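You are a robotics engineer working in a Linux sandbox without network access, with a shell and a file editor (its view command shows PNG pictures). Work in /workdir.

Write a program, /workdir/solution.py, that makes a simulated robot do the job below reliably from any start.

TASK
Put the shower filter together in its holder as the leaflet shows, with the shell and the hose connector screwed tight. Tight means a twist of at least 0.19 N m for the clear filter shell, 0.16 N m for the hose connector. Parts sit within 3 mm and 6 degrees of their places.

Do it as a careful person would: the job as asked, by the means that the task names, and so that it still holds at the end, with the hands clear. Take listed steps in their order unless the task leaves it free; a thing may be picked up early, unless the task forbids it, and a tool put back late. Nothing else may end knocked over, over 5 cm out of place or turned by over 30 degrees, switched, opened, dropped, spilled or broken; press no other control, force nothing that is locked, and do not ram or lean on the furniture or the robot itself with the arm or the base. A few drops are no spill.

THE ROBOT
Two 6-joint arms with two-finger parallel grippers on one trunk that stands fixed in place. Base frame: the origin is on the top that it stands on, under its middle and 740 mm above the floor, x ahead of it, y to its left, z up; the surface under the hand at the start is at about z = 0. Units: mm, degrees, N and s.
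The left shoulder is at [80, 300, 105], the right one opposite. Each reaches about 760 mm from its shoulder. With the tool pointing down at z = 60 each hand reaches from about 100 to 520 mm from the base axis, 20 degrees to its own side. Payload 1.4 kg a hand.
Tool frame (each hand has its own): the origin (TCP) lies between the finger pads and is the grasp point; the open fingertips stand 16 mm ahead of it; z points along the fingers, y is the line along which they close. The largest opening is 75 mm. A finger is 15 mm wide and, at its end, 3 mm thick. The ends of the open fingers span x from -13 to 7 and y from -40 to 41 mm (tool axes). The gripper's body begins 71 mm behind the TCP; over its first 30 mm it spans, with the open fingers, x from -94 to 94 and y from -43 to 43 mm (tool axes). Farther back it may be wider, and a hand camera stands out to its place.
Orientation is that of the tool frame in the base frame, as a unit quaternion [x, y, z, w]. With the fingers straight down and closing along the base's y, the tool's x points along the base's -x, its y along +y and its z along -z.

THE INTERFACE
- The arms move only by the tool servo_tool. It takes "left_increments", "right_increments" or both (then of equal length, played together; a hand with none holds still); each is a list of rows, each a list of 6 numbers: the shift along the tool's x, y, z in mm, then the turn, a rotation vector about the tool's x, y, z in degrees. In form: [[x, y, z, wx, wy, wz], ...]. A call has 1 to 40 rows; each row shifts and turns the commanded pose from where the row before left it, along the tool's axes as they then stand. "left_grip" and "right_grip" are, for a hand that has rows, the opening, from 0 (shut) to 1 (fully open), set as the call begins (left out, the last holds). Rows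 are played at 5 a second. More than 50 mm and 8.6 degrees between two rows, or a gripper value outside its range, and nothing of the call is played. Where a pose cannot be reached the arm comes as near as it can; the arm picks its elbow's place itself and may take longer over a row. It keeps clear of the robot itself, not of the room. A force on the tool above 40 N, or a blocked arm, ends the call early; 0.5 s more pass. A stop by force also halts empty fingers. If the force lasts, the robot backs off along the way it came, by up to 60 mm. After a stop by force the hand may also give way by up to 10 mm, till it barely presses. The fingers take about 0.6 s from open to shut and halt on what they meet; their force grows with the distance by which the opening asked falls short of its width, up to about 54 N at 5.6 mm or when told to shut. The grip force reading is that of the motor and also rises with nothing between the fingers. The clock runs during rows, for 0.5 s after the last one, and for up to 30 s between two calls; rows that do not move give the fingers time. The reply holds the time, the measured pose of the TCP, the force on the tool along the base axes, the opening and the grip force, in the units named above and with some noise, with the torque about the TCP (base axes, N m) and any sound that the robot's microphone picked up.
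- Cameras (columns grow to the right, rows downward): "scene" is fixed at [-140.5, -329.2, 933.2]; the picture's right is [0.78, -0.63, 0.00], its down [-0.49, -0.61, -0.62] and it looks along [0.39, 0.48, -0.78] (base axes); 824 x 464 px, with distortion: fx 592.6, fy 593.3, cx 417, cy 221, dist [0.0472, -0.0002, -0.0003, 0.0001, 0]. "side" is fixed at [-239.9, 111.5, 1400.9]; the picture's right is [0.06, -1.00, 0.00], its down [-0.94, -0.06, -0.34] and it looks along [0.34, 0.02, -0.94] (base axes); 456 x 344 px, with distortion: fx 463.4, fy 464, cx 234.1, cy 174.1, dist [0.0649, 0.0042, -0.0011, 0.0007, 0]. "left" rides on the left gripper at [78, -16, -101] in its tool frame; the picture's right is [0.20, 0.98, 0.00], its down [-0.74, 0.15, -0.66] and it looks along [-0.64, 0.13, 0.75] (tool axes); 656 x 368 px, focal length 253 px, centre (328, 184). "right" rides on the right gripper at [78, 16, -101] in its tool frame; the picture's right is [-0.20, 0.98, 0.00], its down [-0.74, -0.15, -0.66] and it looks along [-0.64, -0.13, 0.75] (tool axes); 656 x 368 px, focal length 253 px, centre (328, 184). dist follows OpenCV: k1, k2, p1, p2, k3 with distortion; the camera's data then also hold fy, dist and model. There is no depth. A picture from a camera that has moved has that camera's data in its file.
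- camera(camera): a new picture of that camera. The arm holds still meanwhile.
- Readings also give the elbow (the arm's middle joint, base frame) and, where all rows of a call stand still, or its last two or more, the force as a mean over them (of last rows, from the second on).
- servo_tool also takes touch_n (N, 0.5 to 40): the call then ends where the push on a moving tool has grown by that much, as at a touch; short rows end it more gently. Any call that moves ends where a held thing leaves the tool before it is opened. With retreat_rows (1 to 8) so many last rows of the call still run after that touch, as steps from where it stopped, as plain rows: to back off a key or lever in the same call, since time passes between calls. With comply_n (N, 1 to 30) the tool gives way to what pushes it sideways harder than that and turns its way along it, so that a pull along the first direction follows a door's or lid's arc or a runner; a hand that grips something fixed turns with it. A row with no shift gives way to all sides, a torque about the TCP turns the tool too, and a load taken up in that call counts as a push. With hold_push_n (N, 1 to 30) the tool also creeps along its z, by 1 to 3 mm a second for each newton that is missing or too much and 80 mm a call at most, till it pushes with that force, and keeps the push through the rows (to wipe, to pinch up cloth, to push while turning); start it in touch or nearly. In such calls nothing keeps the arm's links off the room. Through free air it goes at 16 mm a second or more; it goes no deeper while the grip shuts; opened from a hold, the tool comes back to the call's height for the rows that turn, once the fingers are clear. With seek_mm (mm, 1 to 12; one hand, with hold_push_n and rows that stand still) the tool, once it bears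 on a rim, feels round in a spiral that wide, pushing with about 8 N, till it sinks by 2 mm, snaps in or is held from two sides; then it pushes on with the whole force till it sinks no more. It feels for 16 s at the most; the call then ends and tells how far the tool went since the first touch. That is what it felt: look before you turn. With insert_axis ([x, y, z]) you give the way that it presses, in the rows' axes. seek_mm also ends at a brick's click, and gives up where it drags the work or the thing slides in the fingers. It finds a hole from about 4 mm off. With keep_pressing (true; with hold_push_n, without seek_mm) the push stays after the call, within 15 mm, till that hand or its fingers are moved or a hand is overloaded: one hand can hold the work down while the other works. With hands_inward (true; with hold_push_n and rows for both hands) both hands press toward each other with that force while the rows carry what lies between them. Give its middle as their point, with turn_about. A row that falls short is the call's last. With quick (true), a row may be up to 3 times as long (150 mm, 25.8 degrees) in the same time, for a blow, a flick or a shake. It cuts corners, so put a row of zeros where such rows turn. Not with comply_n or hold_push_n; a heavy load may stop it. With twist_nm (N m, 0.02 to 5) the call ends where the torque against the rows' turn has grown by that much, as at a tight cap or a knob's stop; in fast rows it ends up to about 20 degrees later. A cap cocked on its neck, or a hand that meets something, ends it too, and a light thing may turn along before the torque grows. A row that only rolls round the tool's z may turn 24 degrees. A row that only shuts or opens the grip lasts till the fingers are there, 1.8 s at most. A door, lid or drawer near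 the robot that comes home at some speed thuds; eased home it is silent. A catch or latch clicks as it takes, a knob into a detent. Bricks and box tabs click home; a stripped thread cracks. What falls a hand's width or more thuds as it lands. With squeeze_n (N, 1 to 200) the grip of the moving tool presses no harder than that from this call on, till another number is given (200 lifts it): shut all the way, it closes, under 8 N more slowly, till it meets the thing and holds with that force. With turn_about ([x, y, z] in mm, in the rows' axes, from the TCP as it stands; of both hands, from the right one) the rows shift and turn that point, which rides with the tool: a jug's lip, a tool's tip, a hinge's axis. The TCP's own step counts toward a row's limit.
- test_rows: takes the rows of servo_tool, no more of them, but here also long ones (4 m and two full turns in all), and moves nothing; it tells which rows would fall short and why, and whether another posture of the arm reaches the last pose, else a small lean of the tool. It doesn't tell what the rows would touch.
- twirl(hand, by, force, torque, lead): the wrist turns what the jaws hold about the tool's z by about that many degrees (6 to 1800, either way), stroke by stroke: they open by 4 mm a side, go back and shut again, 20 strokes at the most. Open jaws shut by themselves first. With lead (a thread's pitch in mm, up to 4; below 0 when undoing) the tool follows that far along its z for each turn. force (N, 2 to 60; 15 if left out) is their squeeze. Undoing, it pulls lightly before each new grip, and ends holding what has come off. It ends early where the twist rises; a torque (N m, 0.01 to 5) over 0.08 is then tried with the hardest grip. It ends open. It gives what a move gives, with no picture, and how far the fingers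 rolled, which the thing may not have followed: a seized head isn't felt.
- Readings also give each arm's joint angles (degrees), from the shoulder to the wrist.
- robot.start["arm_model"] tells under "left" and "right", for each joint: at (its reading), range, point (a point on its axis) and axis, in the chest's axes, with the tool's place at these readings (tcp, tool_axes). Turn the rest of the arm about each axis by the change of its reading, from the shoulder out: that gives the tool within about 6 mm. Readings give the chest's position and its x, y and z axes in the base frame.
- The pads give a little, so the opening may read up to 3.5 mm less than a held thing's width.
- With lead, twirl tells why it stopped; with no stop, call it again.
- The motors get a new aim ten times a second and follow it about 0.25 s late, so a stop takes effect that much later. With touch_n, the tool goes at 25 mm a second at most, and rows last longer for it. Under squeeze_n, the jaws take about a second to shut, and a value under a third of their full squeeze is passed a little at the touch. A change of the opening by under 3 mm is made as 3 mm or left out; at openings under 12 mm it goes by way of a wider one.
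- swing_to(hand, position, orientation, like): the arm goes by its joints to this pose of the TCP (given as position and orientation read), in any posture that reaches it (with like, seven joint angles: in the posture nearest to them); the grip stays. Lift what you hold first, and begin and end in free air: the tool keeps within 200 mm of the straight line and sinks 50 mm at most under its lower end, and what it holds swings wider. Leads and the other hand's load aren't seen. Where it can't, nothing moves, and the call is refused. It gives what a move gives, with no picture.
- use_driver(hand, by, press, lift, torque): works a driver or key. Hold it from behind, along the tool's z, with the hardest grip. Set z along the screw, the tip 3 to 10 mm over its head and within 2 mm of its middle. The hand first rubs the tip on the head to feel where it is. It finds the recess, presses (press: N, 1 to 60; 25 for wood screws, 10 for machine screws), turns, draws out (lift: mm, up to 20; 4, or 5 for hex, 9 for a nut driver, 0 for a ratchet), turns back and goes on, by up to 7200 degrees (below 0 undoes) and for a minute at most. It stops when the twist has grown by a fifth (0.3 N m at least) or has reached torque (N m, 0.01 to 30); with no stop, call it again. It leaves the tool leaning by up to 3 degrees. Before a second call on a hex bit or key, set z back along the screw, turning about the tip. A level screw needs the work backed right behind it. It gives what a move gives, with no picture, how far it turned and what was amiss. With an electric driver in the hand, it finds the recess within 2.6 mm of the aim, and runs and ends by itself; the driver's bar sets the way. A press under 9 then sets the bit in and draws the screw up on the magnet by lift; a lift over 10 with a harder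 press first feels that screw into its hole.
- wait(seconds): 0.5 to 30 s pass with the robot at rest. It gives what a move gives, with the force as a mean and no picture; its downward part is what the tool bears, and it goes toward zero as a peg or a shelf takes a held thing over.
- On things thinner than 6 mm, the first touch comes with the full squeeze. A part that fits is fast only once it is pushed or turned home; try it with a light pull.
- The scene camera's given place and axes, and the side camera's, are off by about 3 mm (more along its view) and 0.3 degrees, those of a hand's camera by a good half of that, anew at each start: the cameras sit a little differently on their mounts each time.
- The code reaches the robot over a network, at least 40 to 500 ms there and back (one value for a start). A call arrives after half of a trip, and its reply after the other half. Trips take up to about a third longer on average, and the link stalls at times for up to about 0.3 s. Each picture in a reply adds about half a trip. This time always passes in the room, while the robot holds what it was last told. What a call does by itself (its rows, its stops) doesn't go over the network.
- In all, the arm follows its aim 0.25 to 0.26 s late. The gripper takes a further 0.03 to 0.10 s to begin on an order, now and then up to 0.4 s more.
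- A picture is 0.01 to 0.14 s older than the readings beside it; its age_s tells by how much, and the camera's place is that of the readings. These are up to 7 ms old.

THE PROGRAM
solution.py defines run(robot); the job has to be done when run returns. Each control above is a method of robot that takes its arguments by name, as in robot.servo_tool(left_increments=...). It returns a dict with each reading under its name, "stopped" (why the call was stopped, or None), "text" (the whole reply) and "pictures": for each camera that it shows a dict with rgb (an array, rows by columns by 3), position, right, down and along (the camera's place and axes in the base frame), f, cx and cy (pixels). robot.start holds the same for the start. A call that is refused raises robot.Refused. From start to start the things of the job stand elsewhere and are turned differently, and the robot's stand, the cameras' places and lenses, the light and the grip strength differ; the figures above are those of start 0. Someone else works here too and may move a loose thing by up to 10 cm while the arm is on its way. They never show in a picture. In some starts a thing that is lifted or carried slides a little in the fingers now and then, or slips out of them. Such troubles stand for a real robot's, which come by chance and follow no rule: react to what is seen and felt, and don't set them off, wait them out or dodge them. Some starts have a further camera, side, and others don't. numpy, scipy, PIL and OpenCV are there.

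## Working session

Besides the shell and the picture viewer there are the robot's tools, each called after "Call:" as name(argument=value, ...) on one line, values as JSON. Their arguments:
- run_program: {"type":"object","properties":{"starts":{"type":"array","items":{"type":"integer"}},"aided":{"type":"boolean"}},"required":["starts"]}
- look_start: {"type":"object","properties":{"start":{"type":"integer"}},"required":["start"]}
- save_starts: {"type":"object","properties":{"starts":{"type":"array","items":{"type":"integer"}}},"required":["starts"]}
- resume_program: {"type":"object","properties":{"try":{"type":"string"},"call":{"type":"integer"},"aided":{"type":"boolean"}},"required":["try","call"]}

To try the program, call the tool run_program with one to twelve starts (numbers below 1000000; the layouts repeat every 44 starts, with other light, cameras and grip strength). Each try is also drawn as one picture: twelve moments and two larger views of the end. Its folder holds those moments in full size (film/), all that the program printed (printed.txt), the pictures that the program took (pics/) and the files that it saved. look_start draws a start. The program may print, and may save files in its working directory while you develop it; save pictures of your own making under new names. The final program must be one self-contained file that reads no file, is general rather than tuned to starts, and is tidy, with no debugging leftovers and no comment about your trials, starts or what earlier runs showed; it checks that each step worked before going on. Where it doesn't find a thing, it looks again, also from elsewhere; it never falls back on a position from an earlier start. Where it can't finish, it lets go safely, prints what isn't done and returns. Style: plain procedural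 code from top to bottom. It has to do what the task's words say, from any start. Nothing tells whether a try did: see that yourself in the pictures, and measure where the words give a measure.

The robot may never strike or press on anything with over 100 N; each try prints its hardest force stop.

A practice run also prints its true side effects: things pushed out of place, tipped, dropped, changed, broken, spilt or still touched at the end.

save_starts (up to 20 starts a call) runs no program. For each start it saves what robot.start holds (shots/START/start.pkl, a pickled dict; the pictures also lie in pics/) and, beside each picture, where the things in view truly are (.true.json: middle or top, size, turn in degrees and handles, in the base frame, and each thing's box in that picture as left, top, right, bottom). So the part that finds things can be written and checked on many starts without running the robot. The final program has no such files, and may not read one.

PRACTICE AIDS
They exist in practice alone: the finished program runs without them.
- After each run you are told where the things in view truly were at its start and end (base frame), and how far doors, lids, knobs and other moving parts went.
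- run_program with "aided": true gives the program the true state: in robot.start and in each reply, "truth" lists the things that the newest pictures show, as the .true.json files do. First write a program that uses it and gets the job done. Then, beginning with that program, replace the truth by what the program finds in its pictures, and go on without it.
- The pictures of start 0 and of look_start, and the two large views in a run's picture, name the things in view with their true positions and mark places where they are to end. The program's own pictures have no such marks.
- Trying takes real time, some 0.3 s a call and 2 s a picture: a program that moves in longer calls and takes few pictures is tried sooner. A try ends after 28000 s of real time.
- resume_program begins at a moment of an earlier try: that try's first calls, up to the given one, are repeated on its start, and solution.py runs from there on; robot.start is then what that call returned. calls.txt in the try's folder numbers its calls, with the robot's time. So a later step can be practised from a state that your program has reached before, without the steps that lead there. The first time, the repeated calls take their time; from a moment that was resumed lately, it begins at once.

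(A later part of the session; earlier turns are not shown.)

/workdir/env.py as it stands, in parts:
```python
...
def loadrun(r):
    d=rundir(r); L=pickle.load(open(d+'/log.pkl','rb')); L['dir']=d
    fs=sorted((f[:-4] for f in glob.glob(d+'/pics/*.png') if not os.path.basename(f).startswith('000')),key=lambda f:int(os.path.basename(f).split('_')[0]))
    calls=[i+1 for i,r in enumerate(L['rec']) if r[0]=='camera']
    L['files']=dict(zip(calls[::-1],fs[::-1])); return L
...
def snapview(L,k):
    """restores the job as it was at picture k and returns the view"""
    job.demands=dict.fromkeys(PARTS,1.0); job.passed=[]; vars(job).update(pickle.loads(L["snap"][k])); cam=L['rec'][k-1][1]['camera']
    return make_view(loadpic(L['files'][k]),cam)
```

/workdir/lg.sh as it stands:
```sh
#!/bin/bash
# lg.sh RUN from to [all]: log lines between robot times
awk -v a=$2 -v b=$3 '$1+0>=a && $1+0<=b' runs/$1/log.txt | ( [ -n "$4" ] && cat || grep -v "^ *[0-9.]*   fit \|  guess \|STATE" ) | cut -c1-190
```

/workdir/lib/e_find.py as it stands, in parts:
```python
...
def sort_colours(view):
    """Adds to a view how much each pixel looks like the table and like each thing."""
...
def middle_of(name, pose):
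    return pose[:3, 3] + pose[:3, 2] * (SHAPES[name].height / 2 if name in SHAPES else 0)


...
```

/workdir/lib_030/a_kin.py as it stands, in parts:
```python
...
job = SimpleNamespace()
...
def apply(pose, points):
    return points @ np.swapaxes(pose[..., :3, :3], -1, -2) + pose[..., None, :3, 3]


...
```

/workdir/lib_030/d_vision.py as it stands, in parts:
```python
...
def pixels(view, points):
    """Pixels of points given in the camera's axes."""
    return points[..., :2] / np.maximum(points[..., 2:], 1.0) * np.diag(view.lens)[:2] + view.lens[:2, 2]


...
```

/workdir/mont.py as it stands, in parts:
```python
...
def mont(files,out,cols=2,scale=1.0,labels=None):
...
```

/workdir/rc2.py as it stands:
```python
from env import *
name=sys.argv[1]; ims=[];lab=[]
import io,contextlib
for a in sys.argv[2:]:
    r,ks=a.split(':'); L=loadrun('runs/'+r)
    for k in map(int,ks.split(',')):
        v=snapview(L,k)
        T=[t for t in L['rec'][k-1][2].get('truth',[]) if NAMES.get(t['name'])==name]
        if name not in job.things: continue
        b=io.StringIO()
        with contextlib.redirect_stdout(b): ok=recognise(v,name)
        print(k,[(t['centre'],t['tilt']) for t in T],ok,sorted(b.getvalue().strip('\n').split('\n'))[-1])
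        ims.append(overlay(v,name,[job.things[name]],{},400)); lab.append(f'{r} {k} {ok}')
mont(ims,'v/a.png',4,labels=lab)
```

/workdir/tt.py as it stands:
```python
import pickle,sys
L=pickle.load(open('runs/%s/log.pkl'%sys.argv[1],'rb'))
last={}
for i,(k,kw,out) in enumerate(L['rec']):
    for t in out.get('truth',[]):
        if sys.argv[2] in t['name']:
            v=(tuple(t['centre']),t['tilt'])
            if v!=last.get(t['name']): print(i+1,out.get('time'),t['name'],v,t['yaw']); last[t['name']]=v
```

```bash
cd /workdir; ./lg.sh 031_start8 200 700 | grep -v "settle\|REPLY\|>> take\|>> inspect"; python3 tt.py 031_start8 connector | head -70
```

```text
 201.1    see_part strainer 0.54 0.32
 206.7   READY strainer [ 296. -455.   35.] 1 ([284.0, -457.0, 38.0], 1)
 213.6 Trouble: dropped on purpose
 213.6 ROUND 1 strainer fetches 1 True
 213.6   >> find ['connector'] call 78
 217.0   detect connector pic 81 ['scene', 'side'] 1.27 (array([ 507., -248.,   15.]), array([0.7, 0.7, 0. ])) [([493.0, -247.0, 14.0], 108)]
 223.8    see_part core 0.0 0.0
 223.8    see_part sleeve 0.0 0.0
 223.8   detect connector pic 83 ['right'] 0.72 (array([ 502., -241.,   14.]), array([-0.5,  0.8, -0.3])) [([493.0, -247.0, 14.0], 108)]
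 223.8  plan connector right 25 True 11 upright
 231.4    see_part connector 0.51 0.11
 231.4 Trouble: the connector has moved
 237.0    see_part core 0.0 0.0
 237.0    see_part sleeve 0.0 0.0
 237.0   detect connector pic 88 ['right'] 0.69 (array([ 498., -246.,   14.]), array([-0.5,  0.8, -0.3])) [([493.0, -247.0, 14.0], 108)]
 242.8    see_part core 0.0 0.0
 242.8    see_part sleeve 0.0 0.0
 242.8   detect connector pic 90 ['right'] 0.70 (array([ 501., -242.,   14.]), array([-0.4,  0.8, -0.3])) [([493.0, -247.0, 14.0], 108)]
 242.8  plan connector right 25 True 54 upright
 254.6    see_part connector 0.51 0.09
 254.6 Trouble: the connector has moved
 260.5    see_part core 0.0 0.0
 260.5    see_part sleeve 0.0 0.0
 260.5   detect connector pic 97 ['right'] 0.68 (array([ 498., -246.,   14.]), array([-0.5,  0.8, -0.3])) [([493.0, -247.0, 14.0], 108)]
 266.3    see_part core 0.0 0.0
 266.3    see_part sleeve 0.0 0.0
 266.3   detect connector pic 99 ['right'] 0.71 (array([ 501., -242.,   14.]), array([-0.4,  0.8, -0.3])) [([493.0, -247.0, 14.0], 108)]
 266.3  plan connector right -90 False 244 lying
 287.1    see_part connector 0.63 0.23
 294.6    see_part connector 0.82 0.31
 304.6   >> put_down ['right'] call 120
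 317.0    dip [ 413.3 -296.8   15.5] 12.463160188299916 [-1.03, 0.38, 2.11]
 317.0   >> let_go ['right'] call 124
 322.9    see_part core 0.0 0.0
 322.9    see_part sleeve 0.0 0.0
 322.9   detect connector pic 128 ['right'] 0.30 (array([ 399., -307.,   18.]), array([0., 0., 1.])) [([386.0, -310.0, 14.0], 108)]
 322.9   >> find ['connector'] call 128
 328.7   detect connector pic 131 ['scene', 'side'] 0.75 (array([ 397., -312.,   15.]), array([-1. ,  0.2,  0. ])) [([386.0, -310.0, 14.0], 108)]
 334.5    see_part core 0.0 0.0
 334.5    see_part sleeve 0.0 0.0
 334.5   detect connector pic 133 ['right'] 0.23 (array([ 399., -307.,   18.]), array([0., 0., 1.])) [([386.0, -310.0, 14.0], 108)]
 347.1   detect connector pic 136 ['left'] 0.71 (array([ 391., -296.,   14.]), array([-0. , -1. , -0.3])) [([386.0, -310.0, 14.0], 108)]
 359.3    see_part core 0.0 0.0
 359.3    see_part sleeve 0.0 0.0
 359.3   detect connector pic 139 ['right'] 0.39 (array([ 399., -306.,   18.]), array([0., 0., 1.])) [([386.0, -310.0, 14.0], 108)]
 373.7   detect connector pic 142 ['left'] 0.71 (array([ 409., -297.,   14.]), array([ 0.3,  0.9, -0.3])) [([386.0, -310.0, 14.0], 108)]
 387.6    see_part core 0.0 0.0
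 387.6    see_part sleeve 0.0 0.0
 387.6   detect connector pic 145 ['right'] 0.30 (array([ 400., -306.,   18.]), array([0., 0., 1.])) [([386.0, -310.0, 14.0], 108)]
 400.9   detect connector pic 148 ['left'] 0.78 (array([ 409., -295.,   15.]), array([-1. ,  0.2,  0. ])) [([386.0, -310.0, 14.0], 108)]
 413.6    see_part core 0.0 0.0
 413.6    see_part sleeve 0.0 0.0
 413.6   detect connector pic 151 ['right'] 0.34 (array([ 400., -306.,   18.]), array([0., 0., 1.])) [([386.0, -310.0, 14.0], 108)]
 421.1   detect connector pic 153 ['right'] 0.23 (array([ 483., -115.,   14.]), array([-0.2, -0.9, -0.3])) [([386.0, -310.0, 14.0], 108)]
 430.4   detect connector pic 155 ['right'] 0.19 (array([ 406., -314.,   18.]), array([0., 0., 1.])) [([386.0, -310.0, 14.0], 108)]
 442.0   detect connector pic 158 ['right'] 0.50 (array([ 400., -315.,   14.]), array([-0.9,  0.2, -0.3])) [([386.0, -310.0, 14.0], 108)]
 447.2    see_part core 0.0 0.0
 447.2    see_part sleeve 0.02 0.33
 447.2   detect connector pic 160 ['right'] 0.49 (array([ 396., -310.,   14.]), array([-0.9, -0.1, -0.3])) [([386.0, -310.0, 14.0], 108)]
 447.2  plan connector right -75 False 152 lying
 457.8    see_part connector 0.68 0.22
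 462.4    see_part connector 0.57 0.24
 468.0   >> put_down ['right'] call 171
 481.7    dip [ 347.1 -356.3   10.4] 0.7898131842281089 [-0.82, 1.71, 5.41]
 481.7   >> let_go ['right'] call 175
 491.0    see_part core 0.0 0.0
 491.0    see_part sleeve 0.52 0.32
 491.0   detect connector pic 179 ['right'] 0.64 (array([ 344., -352.,   18.]), array([0., 0., 1.])) [([331.0, -355.0, 18.0], 0)]
 491.0  plan connector right 0 False 83 upright
 497.6    see_part connector 0.72 0.46
 504.0    see_part connector 0.67 0.36
 512.5   >> put_down ['right'] call 190
 521.4    dip [ 397.7 -300.1   -1.6] -6.9999999999999964 [-2.49, 0.0, 3.49]
 521.4   >> let_go ['right'] call 194
 527.5    see_part core 0.0 0.0
 527.5    see_part sleeve 0.0 0.0
 527.5   detect connector pic 198 ['right'] 0.60 (array([ 397., -301.,   18.]), array([0., 0., 1.])) [([387.0, -303.0, 18.0], 0)]
 527.5  plan connector right 0 False 90 upright
 531.4    see_part connector 0.75 0.48
 536.0    see_part connector 0.68 0.37
 541.8   >> put_down ['right'] call 207
 548.7    dip [ 396.1 -300.8   -2.8] -7.0 [-1.36, 0.43, 3.66]
 548.7   >> let_go ['right'] call 211
 554.8    see_part core 0.0 0.0
 554.8    see_part sleeve 0.0 0.0
 554.8   detect connector pic 215 ['right'] 0.62 (array([ 397., -300.,   18.]), array([0., 0., 1.])) [([385.0, -303.0, 18.0], 0)]
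 554.8  plan connector right 0 False 89 upright
 560.6    see_part connector 0.74 0.48
 565.1    see_part connector 0.68 0.35
 576.7 Trouble: stopped in row 5 (right hand): the held thing left the tool; the commanded pose is now the measured one
 579.0   >> put_down ['right'] call 228
 586.2    dip [ 397.1 -301.    -1.9] -7.0 [-1.93, 0.39, 4.71]
 586.2   >> let_go ['right'] call 233
 592.3    see_part core 0.0 0.0
 592.3    see_part sleeve 0.0 0.0
 592.3   detect connector pic 237 ['right'] 0.62 (array([ 398., -300.,   18.]), array([0., 0., 1.])) [([387.0, -303.0, 18.0], 0)]
 592.3  plan connector right 0 False 91 upright
 598.2    see_part connector 0.76 0.47
 602.7    see_part connector 0.68 0.34
 612.6   >> put_down ['right'] call 249
 619.5    dip [ 395.5 -299.7   -1.7] -6.9999999999999964 [-1.88, 0.45, 3.33]
 619.5   >> let_go ['right'] call 253
 623.2 ROUND 2 connector fetches 8 False
 623.2   >> find ['strainer'] call 255
 627.5   detect strainer pic 258 ['scene', 'side'] 1.21 (array([ 289., -363.,   13.]), array([ 0.5,  0.7, -0.5])) [([286.0, -377.0, 14.0], 0)]
 631.6    see_part core 0.0 0.0
 631.6    see_part sleeve 0.0 0.0
 631.6    see_part connector 0.19 0.43
 631.6   detect strainer pic 260 ['right'] 0.70 (array([ 298., -376.,   14.]), array([0., 0., 1.])) [([286.0, -377.0, 14.0], 0)]
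 631.6  plan strainer right 10 True 37 upright
 638.2    see_part strainer 0.7 0.48
 642.5    see_part strainer 0.5 0.27
 653.9   READY strainer [ 297. -373.   30.] 0 ([285.0, -376.0, 33.0], 0)
 664.3 Trouble: dropped on purpose
 664.3 ROUND 3 strainer fetches 1 True
 668.5    see_part core 0.0 0.0
 668.5    see_part sleeve -0.0 0.0
 668.5   detect connector pic 278 ['right'] 0.68 (array([ 399., -300.,   18.]), array([0., 0., 1.])) [([385.0, -303.0, 18.0], 0)]
 668.5  plan connector right 0 False 92 upright
 673.9    see_part connector 0.74 0.48
 678.4    see_part connector 0.68 0.33
 689.0   >> put_down ['right'] call 289
 696.0    dip [ 396.8 -302.2   -2.3] -6.9999999999999964 [-2.03, 0.63, 3.37]
 696.0   >> let_go ['right'] call 293
1 4.4 hose connector ((408.0, -192.0, 18.0), 0) 169.0
58 175.1 hose connector ((405.0, -193.0, 28.0), 2) 169.0
60 179.1 hose connector ((420.0, -146.0, 168.0), 16) 168.0
61 181.0 hose connector ((493.0, -247.0, 14.0), 108) -124.0
118 302.9 hose connector ((492.0, -247.0, 14.0), 108) -123.0
119 304.6 hose connector ((490.0, -247.0, 30.0), 107) -124.0
121 312.2 hose connector ((390.0, -303.0, 37.0), 109) -63.0
123 314.6 hose connector ((389.0, -303.0, 26.0), 109) -62.0
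124 317.0 hose connector ((386.0, -303.0, 14.0), 106) -64.0
125 318.7 hose connector ((386.0, -310.0, 14.0), 108) -36.0
169 466.3 hose connector ((386.0, -309.0, 14.0), 108) -33.0
170 468.0 hose connector ((379.0, -309.0, 27.0), 106) -31.0
172 477.1 hose connector ((333.0, -364.0, 35.0), 30) -101.0
174 479.2 hose connector ((334.0, -364.0, 26.0), 31) -100.0
175 481.7 hose connector ((332.0, -370.0, 23.0), 28) -101.0
176 483.4 hose connector ((331.0, -355.0, 18.0), 0) -93.0
188 510.6 hose connector ((331.0, -353.0, 18.0), 0) -93.0
189 512.5 hose connector ((331.0, -353.0, 37.0), 0) -93.0
191 516.6 hose connector ((388.0, -304.0, 39.0), 1) -82.0
193 518.9 hose connector ((389.0, -303.0, 27.0), 1) -83.0
194 521.4 hose connector ((387.0, -303.0, 18.0), 1) -83.0
195 523.0 hose connector ((387.0, -303.0, 18.0), 0) -83.0
205 539.9 hose connector ((387.0, -302.0, 18.0), 0) -82.0
206 541.8 hose connector ((388.0, -302.0, 35.0), 0) -82.0
207 None hose connector ((388.0, -302.0, 37.0), 0) -82.0
208 543.9 hose connector ((389.0, -303.0, 40.0), 1) -82.0
210 546.2 hose connector ((388.0, -303.0, 27.0), 2) -82.0
211 548.7 hose connector ((385.0, -303.0, 18.0), 0) -82.0
227 576.7 hose connector ((390.0, -303.0, 18.0), 0) -80.0
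228 579.0 hose connector ((389.0, -303.0, 18.0), 0) -80.0
230 581.5 hose connector ((391.0, -303.0, 18.0), 0) -80.0
232 583.6 hose connector ((389.0, -303.0, 25.0), 0) -80.0
233 586.2 hose connector ((387.0, -303.0, 18.0), 0) -80.0
247 610.7 hose connector ((387.0, -302.0, 18.0), 0) -79.0
248 612.6 hose connector ((387.0, -302.0, 35.0), 0) -79.0
250 614.7 hose connector ((391.0, -304.0, 39.0), 1) -79.0
252 617.0 hose connector ((388.0, -304.0, 29.0), 1) -79.0
253 619.5 hose connector ((385.0, -304.0, 18.0), 1) -79.0
254 621.1 hose connector ((385.0, -303.0, 18.0), 0) -79.0
288 689.0 hose connector ((383.0, -303.0, 31.0), 1) -80.0
290 691.1 hose connector ((388.0, -303.0, 40.0), 1) -79.0
292 693.5 hose connector ((388.0, -305.0, 26.0), 1) -80.0
293 696.0 hose connector ((386.0, -305.0, 18.0), 0) -80.0
307 720.8 hose connector ((386.0, -303.0, 18.0), 0) -79.0
308 722.6 hose connector ((385.0, -303.0, 36.0), 0) -79.0
310 724.8 hose connector ((390.0, -305.0, 41.0), 1) -79.0
312 727.1 hose connector ((389.0, -303.0, 28.0), 0) -79.0
313 729.5 hose connector ((386.0, -303.0, 18.0), 1) -79.0
314 731.2 hose connector ((386.0, -303.0, 18.0), 0) -79.0
325 749.8 hose connector ((386.0, -301.0, 18.0), 0) -80.0
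326 751.6 hose connector ((387.0, -301.0, 36.0), 0) -80.0
328 753.8 hose connector ((390.0, -303.0, 40.0), 1) -79.0
330 756.1 hose connector ((389.0, -304.0, 28.0), 1) -79.0
331 758.5 hose connector ((386.0, -304.0, 18.0), 1) -79.0
332 760.2 hose connector ((386.0, -304.0, 18.0), 0) -79.0
344 781.1 hose connector ((386.0, -303.0, 18.0), 0) -79.0
345 783.0 hose connector ((386.0, -303.0, 36.0), 0) -79.0
347 785.0 hose connector ((390.0, -304.0, 40.0), 1) -79.0
349 787.4 hose connector ((389.0, -304.0, 26.0), 1) -79.0
350 789.8 hose connector ((387.0, -304.0, 18.0), 1) -79.0
351 791.5 hose connector ((387.0, -304.0, 18.0), 0) -79.0
363 812.6 hose connector ((387.0, -303.0, 18.0), 0) -79.0
364 814.5 hose connector ((388.0, -303.0, 35.0), 0) -79.0
366 816.8 hose connector ((391.0, -303.0, 40.0), 1) -79.0
368 819.1 hose connector ((389.0, -303.0, 26.0), 3) -79.0
369 821.5 hose connector ((387.0, -303.0, 18.0), 2) -79.0
370 823.2 hose connector ((387.0, -303.0, 18.0), 0) -78.0
387 854.3 hose connector ((387.0, -302.0, 18.0), 0) -79.0
388 856.2 hose connector ((387.0, -303.0, 34.0), 1) -79.0
390 858.2 hose connector ((388.0, -305.0, 40.0), 1) -78.0
```

```bash
cd /workdir && OMP_NUM_THREADS=1 python3 rc2.py connector 031_start8:83,88,90,97,99,128,133,139,145,151,160 2>&1 | cut -c1-150; grep -A40 "detect connector pic 83" runs/031_start8/log.txt | grep guess;  grep -A30 "detect connector pic 128" runs/031_start8/log.txt | grep guess
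```

```text
83 [([493.0, -247.0, 14.0], 108)] True    guess [0.99 0.94 0.14] [ 504. -247.   23.] [-0.4  0.1  0.9]
88 [([493.0, -247.0, 14.0], 108)] True    guess [1.02 1.02 0.23] [ 501. -244.   14.] [-0.6  0.8 -0.3]
90 [([493.0, -247.0, 14.0], 108)] True    guess [0.97 0.92 0.13] [ 503. -247.   22.] [-0.4  0.1  0.9]
97 [([493.0, -247.0, 14.0], 108)] True    guess [1.08 1.08 0.26] [ 500. -246.   10.] [-0.6  0.8 -0.2]
99 [([493.0, -247.0, 14.0], 108)] True    guess [0.97 0.97 0.16] [ 503. -243.    9.] [-0.6  0.8 -0.2]
128 [([386.0, -310.0, 14.0], 108)] False    guess [0.54 0.54 0.19] [ 396. -308.   13.] [-1.  -0.  -0.3]
133 [([386.0, -310.0, 14.0], 108)] False    guess [0.48 0.48 0.18] [ 396. -308.   14.] [-1.  -0.  -0.3]
139 [([386.0, -310.0, 14.0], 108)] False    guess [0.68 0.68 0.21] [ 397. -308.   13.] [-1.  -0.  -0.3]
145 [([386.0, -310.0, 14.0], 108)] False    guess [0.6  0.6  0.19] [ 398. -308.   12.] [-1.  -0.  -0.3]
151 [([386.0, -310.0, 14.0], 108)] False    guess [0.55 0.55 0.19] [ 397. -307.   16.] [-0.9 -0.  -0.4]
160 [([386.0, -310.0, 14.0], 108)] True    guess [0.77 0.77 0.21] [ 396. -310.   19.] [-0.9  0.  -0.4]
 223.8    guess [0.58 0.58 0.12] [ 510. -242.   16.] [0.8 0.6 0. ]
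 223.8    guess [0.99 0.94 0.14] [ 504. -247.   23.] [-0.4  0.1  0.9]
 223.8    guess [0.93 0.93 0.16] [ 502. -242.   13.] [-0.6  0.8 -0.3]
 223.8    guess [0.68 0.68 0.15] [ 502. -246.   15.] [ 0.5 -0.8 -0.3]
 223.8    guess [0.93 0.93 0.16] [ 502. -242.   13.] [-0.6  0.8 -0.3]
 223.8    guess [0.93 0.93 0.15] [ 502. -242.   13.] [-0.6  0.8 -0.3]
 223.8    guess [0.66 0.66 0.16] [ 508. -246.   13.] [-0.8 -0.6 -0. ]
 223.8    guess [0.97 0.97 0.18] [ 502. -242.   13.] [-0.6  0.7 -0.3]
 322.9    guess [0.5  0.5  0.16] [ 396. -308.   13.] [-1.  -0.  -0.3]
 322.9    guess [0.46 0.41 0.1 ] [ 399. -305.   18.] [0. 0. 1.]
 322.9    guess [0.54 0.54 0.19] [ 396. -308.   13.] [-1.  -0.  -0.3]
 322.9    guess [0.44 0.44 0.16] [ 401. -308.   14.] [ 0.9 -0.  -0.3]
 322.9    guess [0.52 0.52 0.18] [ 396. -308.   13.] [-1.  -0.  -0.3]
 322.9    guess [0.53 0.53 0.18] [ 396. -308.   13.] [-1.  -0.  -0.3]
 322.9    guess [0.51 0.51 0.17] [ 396. -308.   13.] [-0.9 -0.  -0.3]
 322.9    guess [0.52 0.52 0.17] [ 396. -308.   13.] [-0.9 -0.  -0.3]
```

View /workdir/v/a.png

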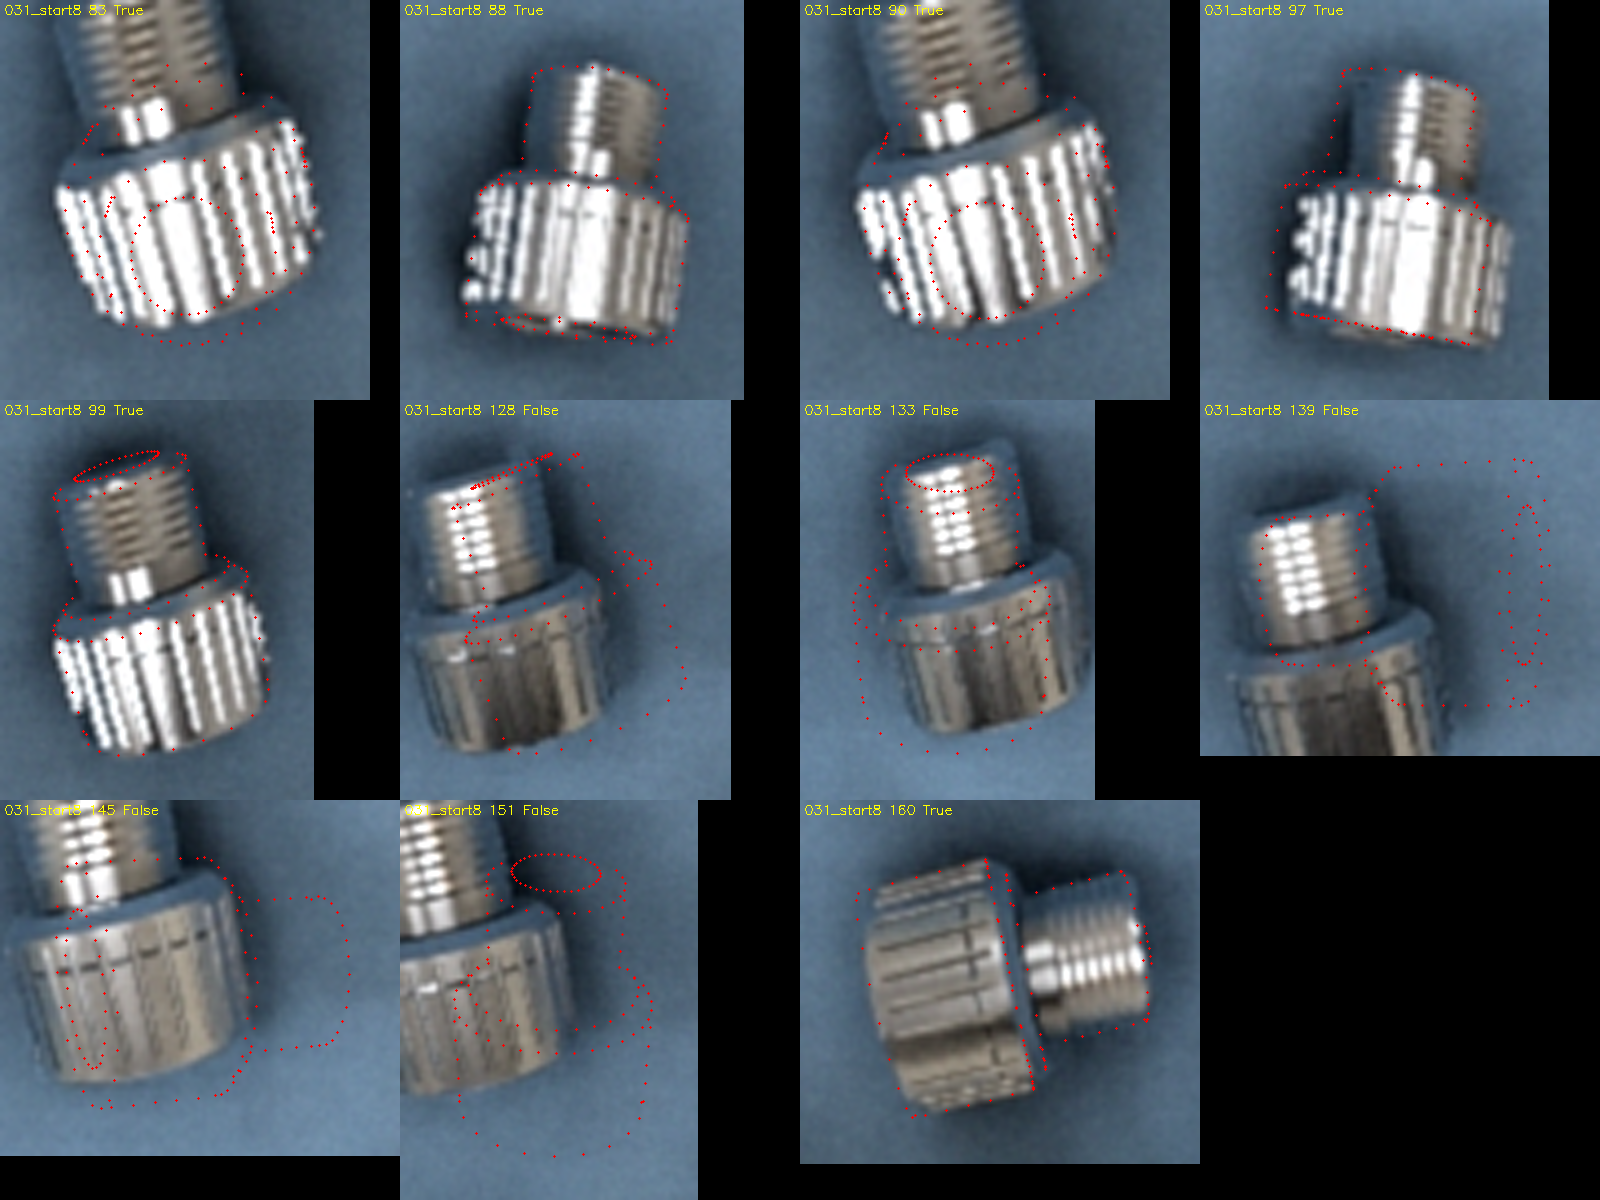

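```bash
cd /workdir && ./lg.sh 031_start2 420 900 | grep -v "settle\|REPLY\|>> take\|>> inspect\|see_part [^c]\|see_part core"; python3 tt.py 031_start2 connector | tail -22
```

```text
 428.1   detect connector pic 160 ['right'] 0.35 (array([307.,  65.,  14.]), array([ 0.4,  0.8, -0.3])) [([294.0, 311.0, 36.0], 1)]
 444.1   detect connector pic 163 ['left'] 0.00 None [([294.0, 311.0, 36.0], 1)]
 457.9   detect connector pic 166 ['right'] 0.83 (array([161., 116.,  14.]), array([ 1. , -0. , -0.3])) [([294.0, 311.0, 36.0], 1)]
 472.1   detect connector pic 169 ['left'] 0.63 (array([154., 105.,  14.]), array([-0.2,  0.9, -0.3])) [([294.0, 311.0, 36.0], 1)]
 472.1  plan connector right -130 False 230 lying
 491.4    see_part connector 0.41 0.14
 491.4 Trouble: the connector has moved
 495.0   detect connector pic 176 ['right'] 0.66 (array([148., 126.,  14.]), array([ 0.9, -0.1, -0.3])) [([294.0, 311.0, 36.0], 1)]
 495.0  plan connector left 20 True 6 lying
 513.7    see_part connector 0.61 0.11
 513.7 Trouble: the connector has moved
 528.9   detect connector pic 183 ['right'] 0.76 (array([154., 120.,  14.]), array([ 0.8, -0.5, -0.3])) [([294.0, 311.0, 36.0], 1)]
 528.9  plan connector left -75 False 208 lying
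 550.0    see_part connector 0.13 0.09
 550.0   detect connector pic 188 ['left'] 0.12 (array([ 215., -189.,   15.]), array([ 0.2, -1. ,  0. ])) [([294.0, 311.0, 36.0], 1)]
 554.6    see_part connector 0.23 0.1
 554.6   detect connector pic 191 ['left'] 0.00 None [([294.0, 311.0, 36.0], 1)]
 561.9 Trouble: the fingers missed the connector
 573.6   detect connector pic 198 ['left'] 0.78 (array([153.,  96.,  14.]), array([ 0.8,  0.5, -0.3])) [([160.0, 105.0, 18.0], 180)]
 573.6  plan connector left -130 False 236 lying
 584.3    see_part connector 0.25 0.16
 584.3   detect connector pic 201 ['left'] 0.56 (array([181., 113.,  14.]), array([-0.6,  0.7, -0.3])) [([160.0, 105.0, 18.0], 180)]
 584.3 Trouble: the connector has moved
 590.0   detect connector pic 203 ['left'] 0.82 (array([165., 104.,  18.]), array([0., 0., 1.])) [([160.0, 105.0, 18.0], 180)]
 590.0  plan connector right 15 True 46 lying
 608.2    see_part connector 0.19 0.08
 608.2   detect connector pic 207 ['right'] 0.22 (array([208., 173.,  15.]), array([-0.9,  0.5,  0. ])) [([160.0, 105.0, 18.0], 180)]
 613.7    see_part connector 0.36 0.12
 613.7   detect connector pic 210 ['right'] 0.59 (array([227., 264.,  15.]), array([-0.5, -0.9,  0. ])) [([160.0, 105.0, 18.0], 180)]
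 617.5 Trouble: the connector has moved
 629.4   detect connector pic 214 ['left'] 0.12 (array([322., 407.,  15.]), array([-0.5,  0.9,  0. ])) [([160.0, 105.0, 18.0], 180)]
 629.4   >> find ['connector'] call 214
 634.0   detect connector pic 217 ['scene', 'side'] 0.78 (array([167.,  96.,  18.]), array([0., 0., 1.])) [([160.0, 105.0, 18.0], 180)]
 642.0   detect connector pic 219 ['left'] 0.62 (array([171.,  90.,  15.]), array([0.7, 0.7, 0. ])) [([160.0, 105.0, 18.0], 180)]
 642.0  plan connector left 135 False 298 lying
 646.7    see_part connector 0.77 0.26
 651.1    see_part connector 0.72 0.22
 669.3 Trouble: the fingers missed the connector
 672.3   detect connector pic 238 ['left'] 0.52 (array([175., 111.,  15.]), array([0.1, 1. , 0. ])) [([160.0, 105.0, 18.0], 180)]
 672.3 Trouble: no hand can take the connector
 672.3   >> find ['connector'] call 238
 681.1   detect connector pic 241 ['scene', 'side'] 0.38 (array([  63., -407.,   15.]), array([ 1. , -0.3,  0. ])) [([160.0, 105.0, 18.0], 180)]
 689.8   detect connector pic 243 ['right'] 0.15 (array([  29., -220.,   14.]), array([-0.2,  0.9, -0.3])) [([160.0, 105.0, 18.0], 180)]
 706.0   detect connector pic 246 ['left'] 0.42 (array([ 317., -128.,   15.]), array([ 0.7, -0.7,  0. ])) [([160.0, 105.0, 18.0], 180)]
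 720.5   detect connector pic 249 ['right'] 0.00 None [([160.0, 105.0, 18.0], 180)]
 731.9   detect connector pic 252 ['left'] 0.31 (array([ 300., -116.,   18.]), array([0., 0., 1.])) [([160.0, 105.0, 18.0], 180)]
 744.9   detect connector pic 255 ['right'] 0.00 None [([160.0, 105.0, 18.0], 180)]
 751.2   detect connector pic 257 ['right'] 0.25 (array([304.,  65.,  15.]), array([0.6, 0.8, 0. ])) [([160.0, 105.0, 18.0], 180)]
 761.4   detect connector pic 260 ['right'] 0.21 (array([  23., -220.,   15.]), array([-0.3, -1. ,  0. ])) [([160.0, 105.0, 18.0], 180)]
 777.0   detect connector pic 263 ['left'] 0.28 (array([321., 113.,  15.]), array([-0.2, -1. ,  0. ])) [([160.0, 105.0, 18.0], 180)]
 782.1   detect connector pic 265 ['left'] 0.35 (array([602., 160.,  14.]), array([-0.9, -0.3, -0.3])) [([160.0, 105.0, 18.0], 180)]
 792.2   detect connector pic 267 ['left'] 0.46 (array([ 303., -103.,   15.]), array([-1. , -0.2,  0. ])) [([160.0, 105.0, 18.0], 180)]
 807.6   detect connector pic 270 ['right'] 0.24 (array([621., 162.,  14.]), array([ 0.7,  0.7, -0.3])) [([160.0, 105.0, 18.0], 180)]
 819.2   detect connector pic 273 ['right'] 0.26 (array([308.,  63.,  14.]), array([ 0.6,  0.7, -0.3])) [([160.0, 105.0, 18.0], 180)]
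 831.9   detect connector pic 276 ['left'] 0.00 None [([160.0, 105.0, 18.0], 180)]
 846.5   detect connector pic 279 ['right'] 0.41 (array([ 311., -135.,   14.]), array([ 0.7,  0.7, -0.3])) [([160.0, 105.0, 18.0], 180)]
 851.4   detect connector pic 281 ['right'] 0.17 (array([ 79., 168.,  15.]), array([-0.7, -0.7,  0. ])) [([160.0, 105.0, 18.0], 180)]
 867.7   detect connector pic 284 ['left'] 0.31 (array([129., -22.,  14.]), array([-0.7, -0.6, -0.3])) [([160.0, 105.0, 18.0], 180)]
 882.9   detect connector pic 287 ['right'] 0.00 None [([160.0, 105.0, 18.0], 180)]
 896.0   detect connector pic 290 ['left'] 0.00 None [([160.0, 105.0, 18.0], 180)]
 899.8   detect connector pic 292 ['left'] 0.00 None [([160.0, 105.0, 18.0], 180)]
1 4.4 hose connector ((43.0, -108.0, 18.0), 0) -85.0
48 162.3 hose connector ((43.0, -109.0, 18.0), 0) -85.0
49 164.1 hose connector ((43.0, -110.0, 38.0), 0) -85.0
51 173.3 hose connector ((115.0, -99.0, 198.0), 40) -13.0
52 176.3 hose connector ((118.0, -102.0, 160.0), 51) -9.0
53 178.1 hose connector ((274.0, -209.0, 15.0), 90) 142.0
54 184.5 hose connector ((291.0, -222.0, 15.0), 90) 142.0
86 258.3 hose connector ((299.0, -222.0, 14.0), 108) 91.0
113 319.8 hose connector ((298.0, -220.0, 30.0), 107) 90.0
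115 329.2 hose connector ((403.0, 204.0, 188.0), 94) 98.0
116 337.2 hose connector ((302.0, 303.0, 39.0), 34) 91.0
118 339.1 hose connector ((302.0, 300.0, 31.0), 32) 91.0
119 341.5 hose connector ((300.0, 298.0, 24.0), 30) 89.0
120 343.1 hose connector ((296.0, 314.0, 18.0), 0) 102.0
134 370.2 hose connector ((296.0, 311.0, 18.0), 0) 104.0
135 372.0 hose connector ((294.0, 311.0, 36.0), 1) 104.0
137 376.0 hose connector ((213.0, 215.0, 171.0), 14) 86.0
193 558.7 hose connector ((160.0, 105.0, 18.0), 180) 126.0
339 1014.2 hose connector ((165.0, 119.0, 18.0), 180) -103.0
340 1015.8 hose connector ((165.0, 119.0, 34.0), 180) -103.0
342 1022.8 hose connector ((169.0, 164.0, 109.0), 156) 171.0
343 1024.6 hose connector ((157.0, 146.0, 15.0), 95) 149.0
```

```bash
cd /workdir && cat > lk.py <<'E'
from env import *
name=sys.argv[1]; ims=[];lab=[]
for a in sys.argv[2:]:
    r,ks=a.split(':'); L=loadrun('runs/'+r)
    for k in map(int,ks.split(',')):
        v=snapview(L,k); sort_colours(v)
        c=pixels(v,apply(inv(v.pose),middle_of(name,job.things[name])[None]))[0].astype(int).clip([70,70],[585,297])
        cut=lambda im: cv2.resize(np.ascontiguousarray(im[c[1]-70:c[1]+70,c[0]-70:c[0]+70]),None,fx=2,fy=2)
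        g=lambda m: cv2.cvtColor((m*255).astype(np.uint8),cv2.COLOR_GRAY2BGR)
        ims.append(np.vstack([cut(v.rgb[...,::-1]),cut(g(v.like[name])),cut(g(1-v.table))])); lab.append(f'{r} {k}')
mont(ims,'v/a.png',7,labels=lab)
E
OMP_NUM_THREADS=1 python3 lk.py connector 031_start8:83,128,160,179 031_start2:169,198,219
```

```text
(no output)
```

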